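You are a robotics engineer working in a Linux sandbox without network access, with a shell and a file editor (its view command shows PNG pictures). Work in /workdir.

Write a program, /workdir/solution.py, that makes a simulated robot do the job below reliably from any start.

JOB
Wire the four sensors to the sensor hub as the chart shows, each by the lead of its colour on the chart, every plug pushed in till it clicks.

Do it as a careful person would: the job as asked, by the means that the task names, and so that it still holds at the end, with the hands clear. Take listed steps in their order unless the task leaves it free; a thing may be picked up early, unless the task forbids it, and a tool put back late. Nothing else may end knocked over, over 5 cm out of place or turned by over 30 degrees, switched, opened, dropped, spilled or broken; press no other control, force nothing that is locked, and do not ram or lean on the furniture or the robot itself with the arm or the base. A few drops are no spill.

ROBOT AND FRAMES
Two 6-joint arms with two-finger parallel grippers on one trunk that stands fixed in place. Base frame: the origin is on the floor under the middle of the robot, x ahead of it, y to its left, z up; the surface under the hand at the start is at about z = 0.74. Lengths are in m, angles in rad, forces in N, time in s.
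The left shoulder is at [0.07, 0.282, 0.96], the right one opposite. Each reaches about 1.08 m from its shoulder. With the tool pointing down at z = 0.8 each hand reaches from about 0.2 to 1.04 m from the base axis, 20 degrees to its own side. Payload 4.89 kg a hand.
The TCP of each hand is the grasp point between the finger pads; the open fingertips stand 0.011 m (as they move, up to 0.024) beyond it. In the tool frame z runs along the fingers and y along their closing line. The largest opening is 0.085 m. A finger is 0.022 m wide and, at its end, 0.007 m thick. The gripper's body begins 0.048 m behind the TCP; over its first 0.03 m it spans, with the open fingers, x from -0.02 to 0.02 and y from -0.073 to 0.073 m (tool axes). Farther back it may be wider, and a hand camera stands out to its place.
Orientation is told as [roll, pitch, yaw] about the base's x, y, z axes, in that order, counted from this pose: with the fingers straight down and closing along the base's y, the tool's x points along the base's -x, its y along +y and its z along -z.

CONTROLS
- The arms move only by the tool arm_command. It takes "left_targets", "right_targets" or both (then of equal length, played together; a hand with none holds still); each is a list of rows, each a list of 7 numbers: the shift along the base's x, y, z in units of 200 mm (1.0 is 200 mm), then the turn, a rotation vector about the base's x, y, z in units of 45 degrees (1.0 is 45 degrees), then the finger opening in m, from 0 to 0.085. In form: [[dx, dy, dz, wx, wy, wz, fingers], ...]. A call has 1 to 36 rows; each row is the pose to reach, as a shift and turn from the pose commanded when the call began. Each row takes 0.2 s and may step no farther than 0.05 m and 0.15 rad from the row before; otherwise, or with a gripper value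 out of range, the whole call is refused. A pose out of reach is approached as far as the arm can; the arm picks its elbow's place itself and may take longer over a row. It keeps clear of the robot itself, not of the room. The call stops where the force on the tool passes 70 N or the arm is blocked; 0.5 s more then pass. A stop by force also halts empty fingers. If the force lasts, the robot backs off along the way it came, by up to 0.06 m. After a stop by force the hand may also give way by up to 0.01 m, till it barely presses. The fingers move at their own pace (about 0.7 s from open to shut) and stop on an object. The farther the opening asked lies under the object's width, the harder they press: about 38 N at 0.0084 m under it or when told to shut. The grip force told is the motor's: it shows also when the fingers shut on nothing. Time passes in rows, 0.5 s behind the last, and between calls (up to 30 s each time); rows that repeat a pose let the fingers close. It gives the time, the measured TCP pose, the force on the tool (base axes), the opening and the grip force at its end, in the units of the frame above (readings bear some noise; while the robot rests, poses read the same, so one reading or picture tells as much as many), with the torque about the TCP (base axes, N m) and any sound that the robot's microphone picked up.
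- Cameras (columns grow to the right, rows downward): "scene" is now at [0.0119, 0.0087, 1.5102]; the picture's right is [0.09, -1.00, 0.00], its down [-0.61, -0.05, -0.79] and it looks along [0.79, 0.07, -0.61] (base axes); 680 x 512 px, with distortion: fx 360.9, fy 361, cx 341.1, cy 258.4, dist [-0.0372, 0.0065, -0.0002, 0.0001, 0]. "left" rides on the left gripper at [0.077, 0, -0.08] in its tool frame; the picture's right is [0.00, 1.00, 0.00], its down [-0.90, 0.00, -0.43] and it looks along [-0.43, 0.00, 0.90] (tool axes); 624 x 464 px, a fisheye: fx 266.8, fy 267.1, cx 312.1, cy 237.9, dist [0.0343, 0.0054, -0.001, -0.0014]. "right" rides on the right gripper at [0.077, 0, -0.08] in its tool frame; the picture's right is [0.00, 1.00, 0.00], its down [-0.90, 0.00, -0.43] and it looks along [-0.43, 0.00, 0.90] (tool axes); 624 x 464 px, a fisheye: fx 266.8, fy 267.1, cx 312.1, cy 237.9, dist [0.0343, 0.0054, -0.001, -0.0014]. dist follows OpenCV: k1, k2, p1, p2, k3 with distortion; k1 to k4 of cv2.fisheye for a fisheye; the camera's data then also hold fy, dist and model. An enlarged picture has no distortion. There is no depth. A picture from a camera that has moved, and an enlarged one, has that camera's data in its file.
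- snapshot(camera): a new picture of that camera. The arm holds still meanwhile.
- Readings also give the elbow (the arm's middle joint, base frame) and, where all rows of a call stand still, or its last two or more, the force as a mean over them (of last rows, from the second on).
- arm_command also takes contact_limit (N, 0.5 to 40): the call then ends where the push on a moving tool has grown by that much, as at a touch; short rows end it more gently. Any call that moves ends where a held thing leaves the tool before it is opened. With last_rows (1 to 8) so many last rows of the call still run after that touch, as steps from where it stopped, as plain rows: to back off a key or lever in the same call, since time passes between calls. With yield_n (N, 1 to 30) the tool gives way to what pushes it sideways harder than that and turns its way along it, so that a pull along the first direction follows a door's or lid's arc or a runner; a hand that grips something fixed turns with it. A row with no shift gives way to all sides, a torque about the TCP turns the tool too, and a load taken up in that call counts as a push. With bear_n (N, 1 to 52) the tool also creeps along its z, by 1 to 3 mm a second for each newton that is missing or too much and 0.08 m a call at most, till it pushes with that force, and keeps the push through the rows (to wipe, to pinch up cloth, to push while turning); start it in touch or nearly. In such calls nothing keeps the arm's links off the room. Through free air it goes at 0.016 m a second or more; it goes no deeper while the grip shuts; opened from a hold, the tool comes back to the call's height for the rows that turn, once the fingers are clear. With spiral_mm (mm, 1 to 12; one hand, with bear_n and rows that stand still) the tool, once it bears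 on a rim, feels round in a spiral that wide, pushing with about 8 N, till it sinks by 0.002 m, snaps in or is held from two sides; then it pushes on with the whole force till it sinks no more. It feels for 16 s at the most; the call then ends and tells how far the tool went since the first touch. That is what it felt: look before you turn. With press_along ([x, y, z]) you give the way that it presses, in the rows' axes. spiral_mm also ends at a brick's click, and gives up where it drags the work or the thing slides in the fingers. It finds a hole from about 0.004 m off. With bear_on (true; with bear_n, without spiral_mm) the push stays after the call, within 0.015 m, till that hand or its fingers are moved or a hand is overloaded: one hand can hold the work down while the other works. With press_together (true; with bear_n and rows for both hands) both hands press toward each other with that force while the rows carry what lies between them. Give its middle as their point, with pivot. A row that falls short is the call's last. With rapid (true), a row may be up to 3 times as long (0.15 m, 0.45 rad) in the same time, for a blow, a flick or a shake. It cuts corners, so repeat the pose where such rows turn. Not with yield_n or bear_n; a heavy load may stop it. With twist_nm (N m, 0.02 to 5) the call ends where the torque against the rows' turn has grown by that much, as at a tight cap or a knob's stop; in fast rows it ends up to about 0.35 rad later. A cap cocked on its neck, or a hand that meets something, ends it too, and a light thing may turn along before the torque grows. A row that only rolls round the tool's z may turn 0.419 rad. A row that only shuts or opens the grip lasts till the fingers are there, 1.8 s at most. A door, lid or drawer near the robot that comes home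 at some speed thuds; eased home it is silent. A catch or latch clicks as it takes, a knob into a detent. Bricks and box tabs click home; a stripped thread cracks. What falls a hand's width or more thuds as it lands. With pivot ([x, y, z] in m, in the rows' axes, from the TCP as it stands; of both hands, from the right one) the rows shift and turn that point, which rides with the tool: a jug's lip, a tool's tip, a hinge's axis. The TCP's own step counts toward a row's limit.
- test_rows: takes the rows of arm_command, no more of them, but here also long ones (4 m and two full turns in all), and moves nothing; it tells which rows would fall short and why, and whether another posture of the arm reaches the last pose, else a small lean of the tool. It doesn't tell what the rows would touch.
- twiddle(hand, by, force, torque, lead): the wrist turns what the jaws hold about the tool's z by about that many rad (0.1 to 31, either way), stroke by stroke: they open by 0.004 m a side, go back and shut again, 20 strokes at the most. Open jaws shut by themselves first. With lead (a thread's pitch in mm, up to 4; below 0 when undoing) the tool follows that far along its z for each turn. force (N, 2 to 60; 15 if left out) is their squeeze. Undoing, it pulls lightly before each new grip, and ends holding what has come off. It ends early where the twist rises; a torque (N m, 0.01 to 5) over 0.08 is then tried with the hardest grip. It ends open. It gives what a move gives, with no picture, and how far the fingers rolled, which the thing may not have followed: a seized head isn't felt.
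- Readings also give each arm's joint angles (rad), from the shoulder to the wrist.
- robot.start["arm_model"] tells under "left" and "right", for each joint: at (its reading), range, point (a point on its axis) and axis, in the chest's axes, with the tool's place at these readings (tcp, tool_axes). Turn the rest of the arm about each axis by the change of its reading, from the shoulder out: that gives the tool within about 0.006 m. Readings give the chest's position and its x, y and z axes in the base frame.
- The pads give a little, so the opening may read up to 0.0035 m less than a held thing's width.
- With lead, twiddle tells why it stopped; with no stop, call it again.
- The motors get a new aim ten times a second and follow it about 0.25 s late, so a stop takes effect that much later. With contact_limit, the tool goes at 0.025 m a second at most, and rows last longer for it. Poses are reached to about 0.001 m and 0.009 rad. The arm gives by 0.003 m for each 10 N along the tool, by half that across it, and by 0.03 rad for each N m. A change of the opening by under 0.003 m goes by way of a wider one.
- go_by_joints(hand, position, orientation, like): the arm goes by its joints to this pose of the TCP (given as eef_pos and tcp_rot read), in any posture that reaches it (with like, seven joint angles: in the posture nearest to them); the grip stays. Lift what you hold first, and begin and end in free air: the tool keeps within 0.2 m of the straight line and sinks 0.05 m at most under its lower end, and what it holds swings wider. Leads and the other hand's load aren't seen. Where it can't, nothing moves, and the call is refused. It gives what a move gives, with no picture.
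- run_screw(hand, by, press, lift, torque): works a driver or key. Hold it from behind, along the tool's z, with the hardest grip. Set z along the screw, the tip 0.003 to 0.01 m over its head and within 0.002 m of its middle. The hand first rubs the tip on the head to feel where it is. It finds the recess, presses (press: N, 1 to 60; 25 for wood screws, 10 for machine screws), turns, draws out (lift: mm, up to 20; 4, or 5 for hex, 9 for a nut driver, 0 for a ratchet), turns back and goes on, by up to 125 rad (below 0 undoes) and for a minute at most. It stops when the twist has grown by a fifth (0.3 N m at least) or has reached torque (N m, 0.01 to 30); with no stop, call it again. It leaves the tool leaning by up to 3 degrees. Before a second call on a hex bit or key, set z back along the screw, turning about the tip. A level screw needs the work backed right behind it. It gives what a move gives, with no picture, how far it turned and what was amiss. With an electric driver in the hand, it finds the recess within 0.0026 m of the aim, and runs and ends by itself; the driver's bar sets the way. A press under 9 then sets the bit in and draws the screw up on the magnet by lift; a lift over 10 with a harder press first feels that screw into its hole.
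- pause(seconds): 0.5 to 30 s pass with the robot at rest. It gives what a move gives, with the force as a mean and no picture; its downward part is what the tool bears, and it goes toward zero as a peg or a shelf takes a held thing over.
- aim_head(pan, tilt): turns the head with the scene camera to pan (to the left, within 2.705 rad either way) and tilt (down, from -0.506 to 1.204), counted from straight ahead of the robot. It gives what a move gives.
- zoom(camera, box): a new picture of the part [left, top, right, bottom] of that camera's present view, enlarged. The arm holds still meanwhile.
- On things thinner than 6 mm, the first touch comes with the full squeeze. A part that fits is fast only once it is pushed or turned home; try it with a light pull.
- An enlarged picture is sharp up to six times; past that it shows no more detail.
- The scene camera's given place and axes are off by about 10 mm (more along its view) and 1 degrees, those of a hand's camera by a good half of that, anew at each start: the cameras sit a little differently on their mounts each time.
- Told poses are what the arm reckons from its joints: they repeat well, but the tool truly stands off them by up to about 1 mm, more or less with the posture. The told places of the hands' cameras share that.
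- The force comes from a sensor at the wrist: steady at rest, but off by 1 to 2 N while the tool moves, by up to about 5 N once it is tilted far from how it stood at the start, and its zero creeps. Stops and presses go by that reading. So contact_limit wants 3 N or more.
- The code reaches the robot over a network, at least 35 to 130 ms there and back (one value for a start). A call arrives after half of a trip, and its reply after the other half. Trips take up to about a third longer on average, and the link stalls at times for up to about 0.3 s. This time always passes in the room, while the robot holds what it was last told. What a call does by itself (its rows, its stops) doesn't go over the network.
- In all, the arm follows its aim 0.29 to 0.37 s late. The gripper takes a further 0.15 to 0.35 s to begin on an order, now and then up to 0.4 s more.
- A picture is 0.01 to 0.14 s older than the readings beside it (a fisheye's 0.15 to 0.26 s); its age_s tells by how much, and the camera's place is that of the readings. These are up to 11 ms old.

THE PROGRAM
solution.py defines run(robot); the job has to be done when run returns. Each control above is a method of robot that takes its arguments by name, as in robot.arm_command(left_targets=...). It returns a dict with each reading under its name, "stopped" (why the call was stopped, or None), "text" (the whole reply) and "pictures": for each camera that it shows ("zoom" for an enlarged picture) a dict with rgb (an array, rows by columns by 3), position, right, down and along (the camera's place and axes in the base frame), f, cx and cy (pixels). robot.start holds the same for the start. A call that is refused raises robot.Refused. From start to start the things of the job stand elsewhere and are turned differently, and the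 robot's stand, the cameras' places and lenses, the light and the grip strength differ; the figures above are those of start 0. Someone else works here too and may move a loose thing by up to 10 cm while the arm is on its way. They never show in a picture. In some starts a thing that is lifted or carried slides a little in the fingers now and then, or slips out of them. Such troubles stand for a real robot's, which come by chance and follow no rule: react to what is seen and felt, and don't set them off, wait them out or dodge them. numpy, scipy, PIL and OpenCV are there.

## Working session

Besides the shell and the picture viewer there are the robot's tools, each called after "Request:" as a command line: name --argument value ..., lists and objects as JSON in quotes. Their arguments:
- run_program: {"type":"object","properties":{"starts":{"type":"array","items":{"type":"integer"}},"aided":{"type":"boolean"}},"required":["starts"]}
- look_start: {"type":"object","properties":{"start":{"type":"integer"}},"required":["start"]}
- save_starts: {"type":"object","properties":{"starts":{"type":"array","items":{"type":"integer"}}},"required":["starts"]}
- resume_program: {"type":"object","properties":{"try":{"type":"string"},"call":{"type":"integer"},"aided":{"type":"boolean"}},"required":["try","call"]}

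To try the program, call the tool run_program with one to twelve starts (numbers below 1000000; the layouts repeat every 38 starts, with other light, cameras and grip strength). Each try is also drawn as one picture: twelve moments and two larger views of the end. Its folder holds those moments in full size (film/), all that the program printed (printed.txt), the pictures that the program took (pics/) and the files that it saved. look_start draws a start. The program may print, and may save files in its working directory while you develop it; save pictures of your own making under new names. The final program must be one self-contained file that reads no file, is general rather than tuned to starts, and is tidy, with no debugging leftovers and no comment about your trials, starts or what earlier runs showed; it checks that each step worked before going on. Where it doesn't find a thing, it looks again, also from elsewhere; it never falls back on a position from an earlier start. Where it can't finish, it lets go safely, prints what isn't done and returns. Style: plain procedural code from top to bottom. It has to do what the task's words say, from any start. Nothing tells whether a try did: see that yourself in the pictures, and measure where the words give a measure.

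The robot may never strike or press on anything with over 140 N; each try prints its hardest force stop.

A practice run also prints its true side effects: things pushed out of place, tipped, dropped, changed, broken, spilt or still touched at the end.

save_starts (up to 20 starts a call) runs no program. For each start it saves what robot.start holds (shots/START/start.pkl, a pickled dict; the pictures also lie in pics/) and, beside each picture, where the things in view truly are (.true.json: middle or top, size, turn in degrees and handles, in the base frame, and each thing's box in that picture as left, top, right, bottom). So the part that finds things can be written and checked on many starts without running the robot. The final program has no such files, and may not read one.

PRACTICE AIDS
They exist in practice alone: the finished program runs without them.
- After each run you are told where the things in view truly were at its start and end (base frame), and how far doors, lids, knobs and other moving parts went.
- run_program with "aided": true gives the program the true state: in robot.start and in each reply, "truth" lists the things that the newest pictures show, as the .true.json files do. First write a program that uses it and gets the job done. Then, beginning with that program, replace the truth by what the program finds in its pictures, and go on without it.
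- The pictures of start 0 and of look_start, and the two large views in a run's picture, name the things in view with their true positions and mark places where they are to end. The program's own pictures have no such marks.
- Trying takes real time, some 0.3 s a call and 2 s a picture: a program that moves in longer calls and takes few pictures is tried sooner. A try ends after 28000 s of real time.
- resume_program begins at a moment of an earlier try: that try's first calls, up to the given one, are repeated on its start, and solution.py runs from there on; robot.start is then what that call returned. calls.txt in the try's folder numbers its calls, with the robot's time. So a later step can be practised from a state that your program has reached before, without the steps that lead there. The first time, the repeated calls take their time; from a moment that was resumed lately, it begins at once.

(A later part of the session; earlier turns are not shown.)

View /workdir/v/a.png

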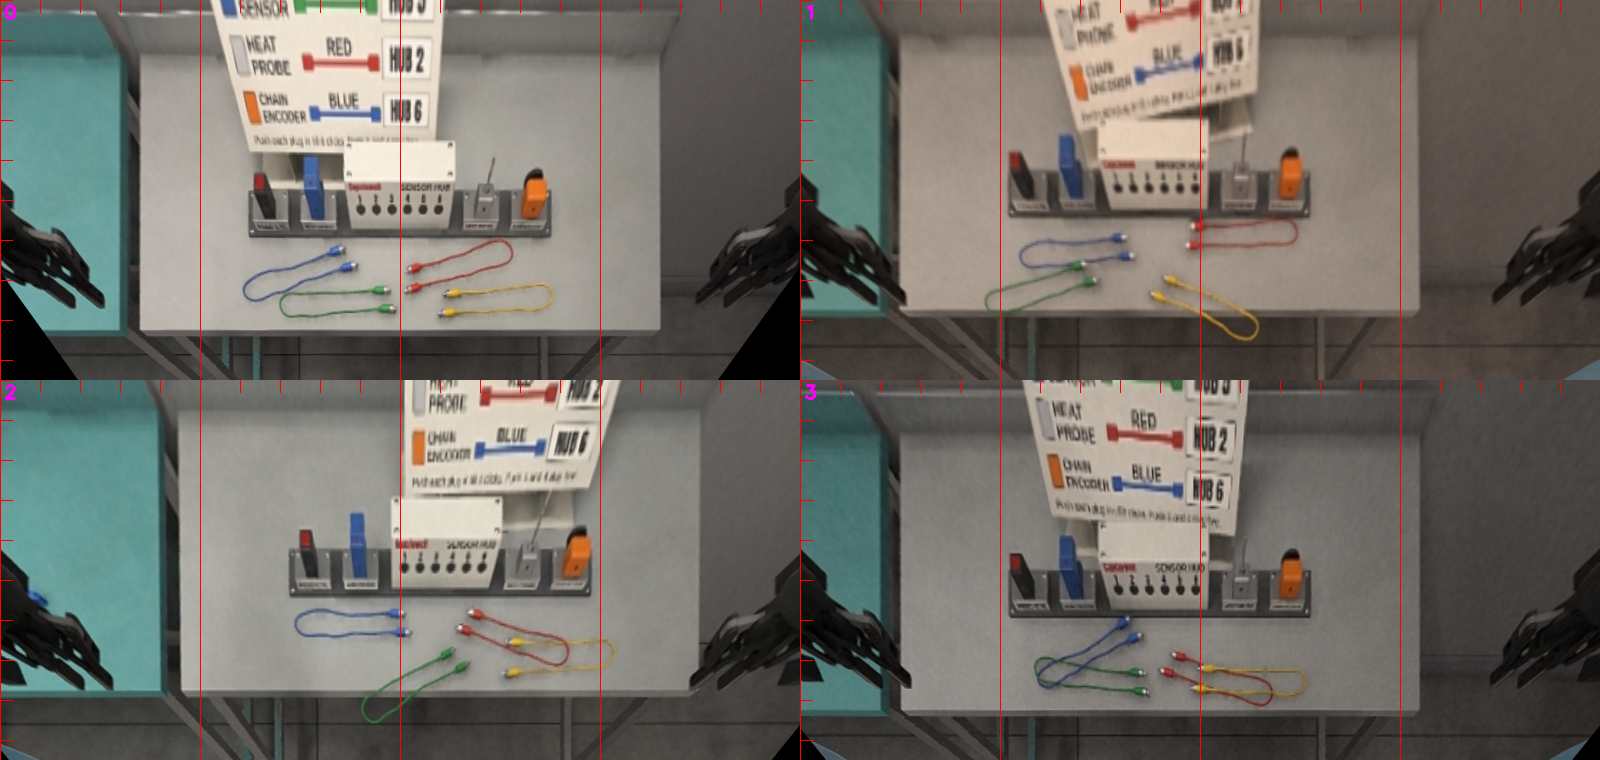

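```bash
cd /workdir && ls dev && wc -l dev/p1.py dev/p2.py dev/p3.py dev/dbg.py && cat dev/p1.py
```

```text
ba.py
build.sh
col.py
common.py
dbg.py
dbg1.py
e1.py
e2.py
e3.py
ed.py
lg.sh
lib0.py
p1.py
p2.py
p3.py
prof.py
sv.py
t1.py
t2.py
t3.py
t4.py
t5.py
t6.py
t7.py
tri.py
  438 dev/p1.py
  180 dev/p2.py
  415 dev/p3.py
   96 dev/dbg.py
 1129 total
"""Wire the four sensors to the sensor hub as the chart shows.

The head camera finds the rail, reads the chart and surveys the leads.  Each hand camera is calibrated on the hub's
ports and then guides its hand: it measures the plug on the table, the plug in the fingers and the socket.
Lengths are in m and angles in rad.
"""
import itertools
import re

import cv2
import numpy as np
from scipy.optimize import least_squares
from scipy.spatial.transform import Rotation

# ---------------------------------------------------------------------------------------------------- the things

TABLE_Z = 0.74
UP = np.array([0.0, 0.0, 1.0])
HUES = {"red": (2, 11), "yellow": (50, 14), "green": (132, 25), "blue": (222, 14), "orange": (24, 9)}
COLOURS = ("red", "yellow", "green", "blue")

# Rail frame: the origin lies between hub ports 3 and 4, x runs into the sockets, y to the left and z up.
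SOCKET_HEIGHT = 0.054
PORTS = {"hub %d" % (k + 1): 0.09 - 0.036 * k for k in range(6)}
SENSORS = {"feed eye": 0.31, "mark sensor": 0.195, "heat probe": -0.195, "chain encoder": -0.31}
SOCKETS = {**PORTS, **SENSORS}
PORT_RADIUS, HOLE_RADIUS = 0.0103, 0.00315
FIXTURES = [  # boxes in the rail frame: lower and upper corner
    ((-0.012, -0.375, -0.06), (0.11, 0.375, -0.046)),  # base plate
    ((0.0, -0.123, -0.06), (0.10, 0.123, 0.05)),  # hub
    ((-0.001, 0.15, -0.06), (0.08, 0.355, -0.022)),  # left sensor blocks
    ((-0.001, -0.355, -0.06), (0.08, -0.15, -0.022)),  # right sensor blocks
    ((0.0, 0.296, -0.06), (0.05, 0.324, 0.036)),  # feed eye
    ((0.0, 0.179, -0.06), (0.08, 0.211, 0.044)),  # mark sensor
    ((0.0, -0.213, -0.06), (0.04, -0.177, 0.034)),  # heat probe
    ((0.014, -0.2, -0.06), (0.024, -0.19, 0.088)),  # its rod
    ((0.0, -0.337, -0.06), (0.08, -0.283, 0.034)),  # chain encoder
    ((0.08, -0.45, -0.06), (0.4, 0.45, 0.4)),  # the room that the chart may take
]

# Plug: places along its axis, from the middle of the coloured barrel toward the pin.
BARREL_RADIUS, BARREL_END, COLLAR_END, PIN_END, RELIEF_END = 0.0078, 0.011, 0.019, 0.0283, -0.021
CABLE_RADIUS, LYING_Z = 0.0021, 0.008

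# ---------------------------------------------------------------------------------------------------- the robot

SIDE = {"left": 1.0, "right": -1.0}
TOOL_DOWN = np.diag([-1.0, 1.0, -1.0])
CAMERA_PLACE = np.array([0.077, 0.0, -0.08])
CAMERA_AXES = np.array([[0.0, 1.0, 0.0], [-0.9025, 0.0, -0.4307], [-0.4307, 0.0, 0.9025]])  # right, down, along
FINGERTIP = 0.024  # how far the nearly shut fingers reach beyond the TCP
WIDE_OPEN, READY_OPEN, RELEASE_OPEN, SHUT = 0.085, 0.04, 0.0225, 0.0
LEAN = 0.2  # how far the tool leans back from the sockets while it holds a level plug
HOVER = 0.11  # how far back along the fingers the hand stands to look at a plug
AWKWARD = 1.6  # a plug whose best grasp costs more than this is moved first
MOST_STEPS = 16


# ---------------------------------------------------------------------------------------------------- geometry

def unit(v):
    return v / np.linalg.norm(v, axis=-1, keepdims=True)


def dot(a, b):
    return np.sum(a * b, axis=-1, keepdims=True)


def wrap(angle):
    return (angle + np.pi) % (2 * np.pi) - np.pi


def direction(heading, rise=0.0):
    heading, rise = np.broadcast_arrays(heading, rise)
    return np.stack([np.cos(heading) * np.cos(rise), np.sin(heading) * np.cos(rise), np.sin(rise)], -1)


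def heading_of(v):
    return np.arctan2(v[1], v[0])


def tool_axes(heading, lean=0.0, roll=0.0):
    """The tool's axes when it faces `heading`, leans back toward its camera and then rolls about the heading."""
    return Rotation.from_euler("yxz", np.stack(np.broadcast_arrays(-lean, roll, heading), -1)).as_matrix() @ TOOL_DOWN


def rail_axes(rail):
    return Rotation.from_euler("z", rail[3]).as_matrix()


def from_rail(rail, points):
    return rail[:3] + np.asarray(points, float) @ rail_axes(rail).T


def to_rail(rail, points):
    return (np.asarray(points, float) - rail[:3]) @ rail_axes(rail)


def socket_place(rail, socket):
    return from_rail(rail, [0.0, SOCKETS[socket], 0.0])


def table_height(rail):
    return rail[2] - SOCKET_HEIGHT


# ---------------------------------------------------------------------------------------------------- moving

def take_note(job, reply):
    """Keep the newest readings, and the sounds of plugs that latch or come out."""
    job["now"] = reply
    job["sounds"] += re.findall("snap|pop", str(reply.get("heard", "")))
    return reply


def hand_pose(job, hand):
    turn = Rotation.from_euler("xyz", job["now"][hand + "_tcp_rot"]).as_matrix()
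    return np.array(job["now"][hand + "_eef_pos"], float), turn @ TOOL_DOWN


def arm_heading(hand, point):
    """The heading of the arm's plane when its wrist stands over `point`."""
    out = point[:2] - [0.06, 0.42 * SIDE[hand]]
    return heading_of(out) + SIDE[hand] * np.arcsin(0.133 / max(np.linalg.norm(out), 0.2))


def tool_angles(hand, position, axes):
    """Roll, pitch and yaw of the tool, the yaw counted so that it never passes the wrist's end stop."""
    roll, pitch, yaw = Rotation.from_matrix(axes @ TOOL_DOWN).as_euler("xyz")
    heading = arm_heading(hand, position - 0.242 * axes[:, 2])
    return np.array([roll, pitch, heading + wrap(yaw - heading)])


def in_reach(hand, position, axes):
    wrist = position - 0.242 * axes[:, 2]
    heading = arm_heading(hand, wrist)
    last_link = unit(np.cross(axes[:, 2], direction(heading + np.pi / 2)))
    shoulder = np.array([0.06, 0.42 * SIDE[hand], 0.96]) - 0.133 * SIDE[hand] * direction(heading + np.pi / 2)
    stretch = np.linalg.norm(wrist - 0.1 * last_link - shoulder)
    return 0.25 < stretch < 0.8 and abs(tool_angles(hand, position, axes)[2] - heading) < 2.95


def path_poses(hand, start, path, step):
    """The poses of single rows along straight lines through the poses of `path`."""
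    poses = []
    for (p0, r0), (p1, r1) in zip([start] + path, path):
        a0, a1 = tool_angles(hand, p0, r0), tool_angles(hand, p1, r1)
        count = int(max(np.linalg.norm(p1 - p0) / step, np.linalg.norm(a1 - a0) / 0.125)) + 1
        for share in np.arange(1, count + 1) / count:
            poses.append((p0 + share * (p1 - p0), Rotation.from_euler("xyz", a0 + share * (a1 - a0)).as_matrix() @ TOOL_DOWN))
    return poses


def rows_for(start, poses, opening):
    return [[*map(float, (p - start[0]) / 0.2), *map(float, Rotation.from_matrix(r @ start[1].T).as_rotvec() / (np.pi / 4)),
             float(opening)] for p, r in poses]


def move(job, hand, path, opening, step=0.045, rest=0, **options):
    """Take a hand through the poses of `path` and rest there for some rows.  Tells whether nothing stopped it."""
    start = hand_pose(job, hand)
    poses = path_poses(hand, start, list(path), step)
    poses += poses[-1:] * rest
    for first in range(0, len(poses), 24):
        part = poses[first:first + 24]
        reply = take_note(job, job["robot"].arm_command(**{hand + "_targets": rows_for(start, part, opening)}, **options))
        if reply["stopped"]:
            return False
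        start = part[-1]
    return True


def park(job, hand):
    """Take an empty hand up and out to its own side, clear of the table and of the head camera's view."""
    position, axes = hand_pose(job, hand)
    home = np.array([0.42, 0.5 * SIDE[hand], 1.03])
    if np.linalg.norm(position - home) > 0.02:
        raised = np.array([position[0] - 0.02, position[1], max(position[2], 0.9)])
        move(job, hand, [(raised, axes), (home, tool_axes(0.0))], READY_OPEN)


# ---------------------------------------------------------------------------------------------------- pictures

def project(picture, points):
    """Pixel coordinates of points of the base frame."""
    offset = np.asarray(points, float) - picture["position"]
    x, y, z = offset @ picture["right"], offset @ picture["down"], offset @ picture["along"]
    if picture.get("model") == "fisheye":
        radius = np.hypot(x, y) + 1e-12
        angle = np.arctan2(radius, z)
        scale = angle * (1 + sum(k * angle ** (2 * n + 2) for n, k in enumerate(picture["dist"]))) / radius
    else:
        scale = 1 / np.maximum(z, 1e-3)
        if "dist" in picture:
            square = (x * x + y * y) * scale ** 2
            scale = scale * (1 + picture["dist"][0] * square + picture["dist"][1] * square ** 2)
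    return np.stack([picture["cx"] + picture["f"] * x * scale, picture["cy"] + picture.get("fy", picture["f"]) * y * scale], -1)


def on_plane(picture, pixel, point, normal):
    """Where the ray through a pixel of an enlarged picture meets a plane."""
    pixel = np.asarray(pixel, float)
    ray = (picture["along"] + picture["right"] * (pixel[..., :1] - picture["cx"]) / picture["f"]
           + picture["down"] * (pixel[..., 1:] - picture["cy"]) / picture["f"])
    return picture["position"] + ray * ((point - picture["position"]) @ normal) / dot(ray, normal)


def sample(picture, image, points, outside=0.0):
    """The values of `image`, which is laid out like `picture`, at points of the base frame."""
    pixels = project(picture, points).astype(np.float32)
    flat = pixels.reshape(-1, 2)
    padded = np.resize(flat, (-(-len(flat) // 512), 512, 2))
    values = cv2.remap(image, padded, None, cv2.INTER_LINEAR, borderValue=(outside,) * 3)
    return values.reshape(-1, *image.shape[2:])[:len(flat)].reshape(pixels.shape[:-1] + image.shape[2:])


def grid(origin, across, down, columns, rows):
    return origin + np.asarray(columns)[None, :, None] * across + np.asarray(rows)[:, None, None] * down


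def corrected(picture, fix):
    """The picture with its camera shifted and turned on its mount by `fix`."""
    axes = np.array([picture["right"], picture["down"], picture["along"]]).T
    right, down, along = (axes @ Rotation.from_rotvec(fix[3:]).as_matrix()).T
    return dict(picture, position=picture["position"] + axes @ fix[:3], right=right, down=down, along=along)


def add_colours(picture):
    """Add white-balanced planes: `grey`, and for each hue its strength (`tint`) and where it clearly is (`mask`)."""
    image = cv2.GaussianBlur(picture["rgb"].astype(np.float32), (0, 0), 0.7)
    pixels = image[::3, ::3].reshape(-1, 3)
    neutral = pixels[(np.ptp(pixels, axis=1) < 0.3 * pixels.max(1)) & (pixels.max(1) > 30) & (pixels.max(1) < 245)]
    if len(neutral) > 100:
        image /= np.median(neutral / neutral.mean(1, keepdims=True), 0)
    hue, saturation, value = cv2.split(cv2.cvtColor(image, cv2.COLOR_RGB2HSV))
    strength = np.maximum(value * (saturation - 0.1) - 1.5, 0)
    picture["grey"] = image.mean(2)
    picture["tint"], picture["mask"] = {}, {}
    for name, (middle, width) in HUES.items():
        off = np.abs((hue - middle + 180) % 360 - 180)
        picture["tint"][name] = strength * (off < width * 1.2)
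        picture["mask"][name] = ((off < width) & (saturation > 0.36) & (strength > 4)).astype(np.float32)
    return picture


def camera_now(job, camera):
    """The data of a camera where it now stands, without a picture."""
    if camera == "scene":
        return job["head"]
    position, axes = hand_pose(job, camera)
    right, down, along = CAMERA_AXES @ axes.T
    return dict(job["robot"].start["pictures"][camera], position=position + axes @ CAMERA_PLACE, right=right, down=down, along=along)


def look(job, camera, points, least=50):
    """An enlarged picture that shows the given points."""
    view = camera_now(job, camera)
    pixels = project(corrected(view, job["fix"][camera]), np.reshape(points, (-1, 3)))
    size = np.array(view["rgb"].shape[1::-1])
    half = np.clip(np.ptp(pixels, axis=0) / 2, least, size / 2 - 1)
    middle = np.clip((pixels.min(0) + pixels.max(0)) / 2, half, size - 1 - half)
    box = [int(v) for v in (*(middle - half), *(middle + half))]
    told = job["robot"].zoom(camera=camera, box=box)["pictures"]["zoom"]
    picture = add_colours(corrected(told, job["fix"][camera]))
    picture["told"] = {key: value for key, value in told.items() if key != "rgb"}
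    return picture


def look_around(job, camera, point, radius):
    view = camera_now(job, camera)
    sight = unit(point - view["position"])
    across = unit(np.cross(view["down"], sight))
    down = np.cross(sight, across)
    return look(job, camera, point + radius * np.array([across, -across, down, -down]))


def camera_pose(target, heading, lean, elevation, distance):
    """The tool pose whose camera sees `target` from that far, down the given elevation, along the heading."""
    axes = tool_axes(heading, lean)
    return target - distance * direction(heading, -elevation) - axes @ CAMERA_PLACE, axes


def peak(scores):
    """Column and row of the highest score, to a fraction of a cell."""
    row, column = np.unravel_index(np.argmax(scores), scores.shape)
    place = []
    for line, k in ((scores[row], column), (scores[:, column], row)):
        bend = line[k - 1] - 2 * line[k] + line[k + 1] if 0 < k < len(line) - 1 else 0
        place.append(k + (0.5 * (line[k - 1] - line[k + 1]) / bend if bend < 0 else 0))
    return np.array(place)


# ---------------------------------------------------------------------------------------------------- the rail

def guess_rails(picture):
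    """Rough poses of the rail, best first, from pairs of an orange and a blue block that stand the right way apart."""
    xs, ys = np.arange(0.6, 1.15, 0.004), np.arange(-0.7, 0.7, 0.004)
    points = grid(np.array([0, 0, TABLE_Z + 0.07]), np.array([1.0, 0, 0]), np.array([0, 1.0, 0]), xs, ys)
    blocks = {}
    for colour in ("orange", "blue"):
        density = cv2.GaussianBlur(sample(picture, picture["mask"][colour], points), (0, 0), (3.0))
        tops = (density == cv2.dilate(density, np.ones((15, 15), np.uint8))) & (density > 0.3)
        blocks[colour] = list(zip(points[tops], density[tops]))
    guesses = []
    for right, right_density in blocks["orange"]:
        for left, left_density in blocks["blue"]:
            span = SENSORS["mark sensor"] - SENSORS["chain encoder"]
            misfit, yaw = abs(np.linalg.norm(left - right) - span), wrap(heading_of(left - right) - np.pi / 2)
            if misfit < 0.06 and abs(yaw) < 0.7:
                middle = right - (left - right) * SENSORS["chain encoder"] / span - 0.02 * direction(yaw)
                guesses.append((10 * misfit - right_density - left_density, [*middle[:2], TABLE_Z + SOCKET_HEIGHT, yaw]))
    return [np.array(rail) for _, rail in sorted(guesses)]


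def face_points(rail, middle, half_width, half_height, cell):
    """A grid on the plane of the sockets around `middle`, as seen from the front."""
    columns, rows = round(half_width / cell), round(half_height / cell)
    return grid(middle, -rail_axes(rail)[:, 1], -UP, np.arange(-columns, columns + 1) * cell, np.arange(-rows, rows + 1) * cell)


def find_circle(picture, rail, middle, radius, reach):
    """The pixel at the middle of a dark disc with a light rim that lies near `middle` on the face, or None."""
    width = 0.0002 + 0.035 * radius
    cell = width * 0.6
    size = round((radius + 4 * width) / cell)
    points = face_points(rail, middle, reach + size * cell, reach + size * cell, cell)
    patch = np.log(sample(picture, picture["grey"], points, np.nan) + 15)
    if np.isnan(patch).mean() > 0.5:
        return None
    patch = np.nan_to_num(patch, nan=float(np.nanmin(patch)))
    x, y = np.meshgrid(*[np.arange(-size, size + 1) * cell] * 2)
    rim, core = (np.exp(-0.5 * ((np.hypot(x, y) - radius - side * 1.3 * width) / width) ** 2) for side in (1, -1))
    sector = np.floor((np.arctan2(y, x) + np.pi / 8) / (np.pi / 4)) % 8
    answers = []
    for k in range(8):
        kernel = rim * (sector == k) / rim[sector == k].sum() - core * (sector == k) / core[sector == k].sum()
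        answers.append(cv2.filter2D(patch, -1, kernel.astype(np.float32))[size:-size, size:-size])
    answers = np.sort(answers, axis=0)
    all_round = answers[:4].mean(0)
    if all_round.max() < 0.05:
        return None
    column, row = peak(answers.mean(0) - 0.5 * (all_round < 0.5 * all_round.max())) + size
    return project(picture, points[0, 0] + column * (points[0, 1] - points[0, 0]) + row * (points[1, 0] - points[0, 0]))


def find_ports(picture, rail, doubt):
    """The pixels of the hub's six ports, by name, when the rail stands within `doubt` of the given pose."""
    x, y = np.meshgrid(np.arange(-112, 113), np.arange(-12, 18))
    pattern = np.min([np.hypot(x + 1000 * place, y) for place in PORTS.values()], axis=0) > 1000 * PORT_RADIUS
    pattern = cv2.GaussianBlur(pattern.astype(np.float32), (0, 0), 1.0)
    best = (0.5, None)
    for depth in np.arange(-doubt, doubt + 1e-6, 0.005):
        for turn in (-0.04, -0.02, 0.0, 0.02, 0.04):
            trial = np.r_[from_rail(rail, [depth, 0, 0]), rail[3] + turn]
            points = face_points(trial, trial[:3], 0.115 + doubt, 0.025 + 1.5 * doubt, 0.001)
            scores = cv2.matchTemplate(sample(picture, picture["grey"], points), pattern, cv2.TM_CCOEFF_NORMED)
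            if scores.max() > best[0]:
                row, column = np.unravel_index(np.argmax(scores), scores.shape)
                best = (scores.max(), np.r_[points[row + 12, column + 112], trial[3]])
    if best[1] is None:
        return {}
    found = {port: find_circle(picture, best[1], socket_place(best[1], port), PORT_RADIUS, 0.005) for port in PORTS}
    return {port: pixel for port, pixel in found.items() if pixel is not None}


def fit_rail(sightings, rail, rail_doubt, mount_doubt):
    """The rail's pose and the camera's error on its mount that explain sightings (camera data, socket, pixel)."""
    def misses(x):
        result = []
        for told, socket, pixel in sightings:
            place = socket_place(x[:4], socket)
            result.extend((project(corrected(told, x[4:]), place) - pixel) * np.linalg.norm(place - told["position"]) / told["f"])
        return np.array(result)

    def residuals(x):
        scaled = misses(x) / 0.0003
        return np.r_[scaled / (1 + scaled ** 2 / 4) ** 0.25, (x[:4] - rail) / rail_doubt, x[4:] / np.repeat(mount_doubt, 3)]

    x = least_squares(residuals, np.r_[rail, np.zeros(6)], x_scale=0.01).x
    return x[:4], x[4:], np.percentile(np.abs(misses(x)), 90)


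def hub_points(rail, margin):
    return from_rail(rail, [[0, y * (0.11 + margin), z * (0.03 + margin)] for y in (-1, 1) for z in (-1, 1)])


def find_rail_and_chart(job):
    """Find the rail and read the chart with the head camera, turning the head if need be.  Gives the wiring or None."""
    for pan, tilt in ((0.0, 0.72), (0.3, 0.65), (-0.3, 0.65), (0.0, 0.55), (0.0, 0.85)):
        take_note(job, job["robot"].aim_head(pan=pan, tilt=tilt))
        take_note(job, job["robot"].pause(seconds=0.5))
        job["head"] = job["robot"].snapshot(camera="scene")["pictures"]["scene"]
        for guess in guess_rails(add_colours(dict(job["head"])))[:3]:
            hub = look(job, "scene", hub_points(guess, 0.05))
            job["head sightings"] = [(hub["told"], port, pixel) for port, pixel in find_ports(hub, guess, 0.035).items()]
            if len(job["head sightings"]) < len(PORTS):
                continue
            rail, fix, miss = fit_rail(job["head sightings"], guess, [0.1, 0.1, 1e-4, 0.02], [0.006, 0.01])
            chart = look(job, "scene", from_rail(rail, [[0.1, y, z] for y in (-0.38, 0.38) for z in (0.0, 0.32)]))
            wiring = read_chart(chart, corrected(hub, fix), rail) if miss < 0.002 else None
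            if wiring:
                job["rail"]["scene"] = rail
                return wiring
    return None


def calibrate_hand(job, hand):
    """Look at the sockets from several sides, to learn where the rail stands and how the hand's camera sits."""
    side = SIDE[hand]
    outer = "feed eye" if hand == "left" else "chain encoder"
    rail = prior = job["rail"]["scene"].copy()
    sightings, doubt = [], 0.04
    views = [(None, -0.1, 0.6, 0.29), (None, -0.65, 0.4, 0.22), (outer, 0.0, 0.6, 0.2), (None, 0.5, 0.65, 0.24),
             (None, -0.2, 0.95, 0.22), (None, -0.35, 0.55, 0.32), (None, 0.2, 0.5, 0.26), (outer, -0.3, 0.7, 0.18)]
    good = 0
    for socket, turn, elevation, distance in views:
        target = socket_place(rail, socket) if socket else rail[:3]
        pose = camera_pose(target, rail[3] + side * turn, np.pi / 2 - 0.42 - elevation, elevation, distance)
        if not in_reach(hand, *pose) or (doubt > 0.02 and distance < 0.25):
            continue
        move(job, hand, [pose], WIDE_OPEN, rest=2)
        if socket:
            picture = look_around(job, hand, target, 0.03)
            found = {socket: find_circle(picture, rail, target, HOLE_RADIUS, 0.01)}
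        else:
            picture = look(job, hand, hub_points(rail, doubt * 0.7))
            found = find_ports(picture, rail, doubt)
        found = [(picture["told"], name, pixel) for name, pixel in found.items() if pixel is not None]
        if len(found) >= (1 if socket else 5):
            fitted, fix, miss = fit_rail(sightings + found, prior, [0.05, 0.05, 0.001, 0.05], [0.004, 0.008])
            if miss < 0.0012:
                sightings, rail, job["fix"][hand], doubt, good = sightings + found, fitted, fix, 0.015, good + 1
        if good == 5:
            break
    job["rail"][hand] = rail
    park(job, hand)
    return good >= 3
```

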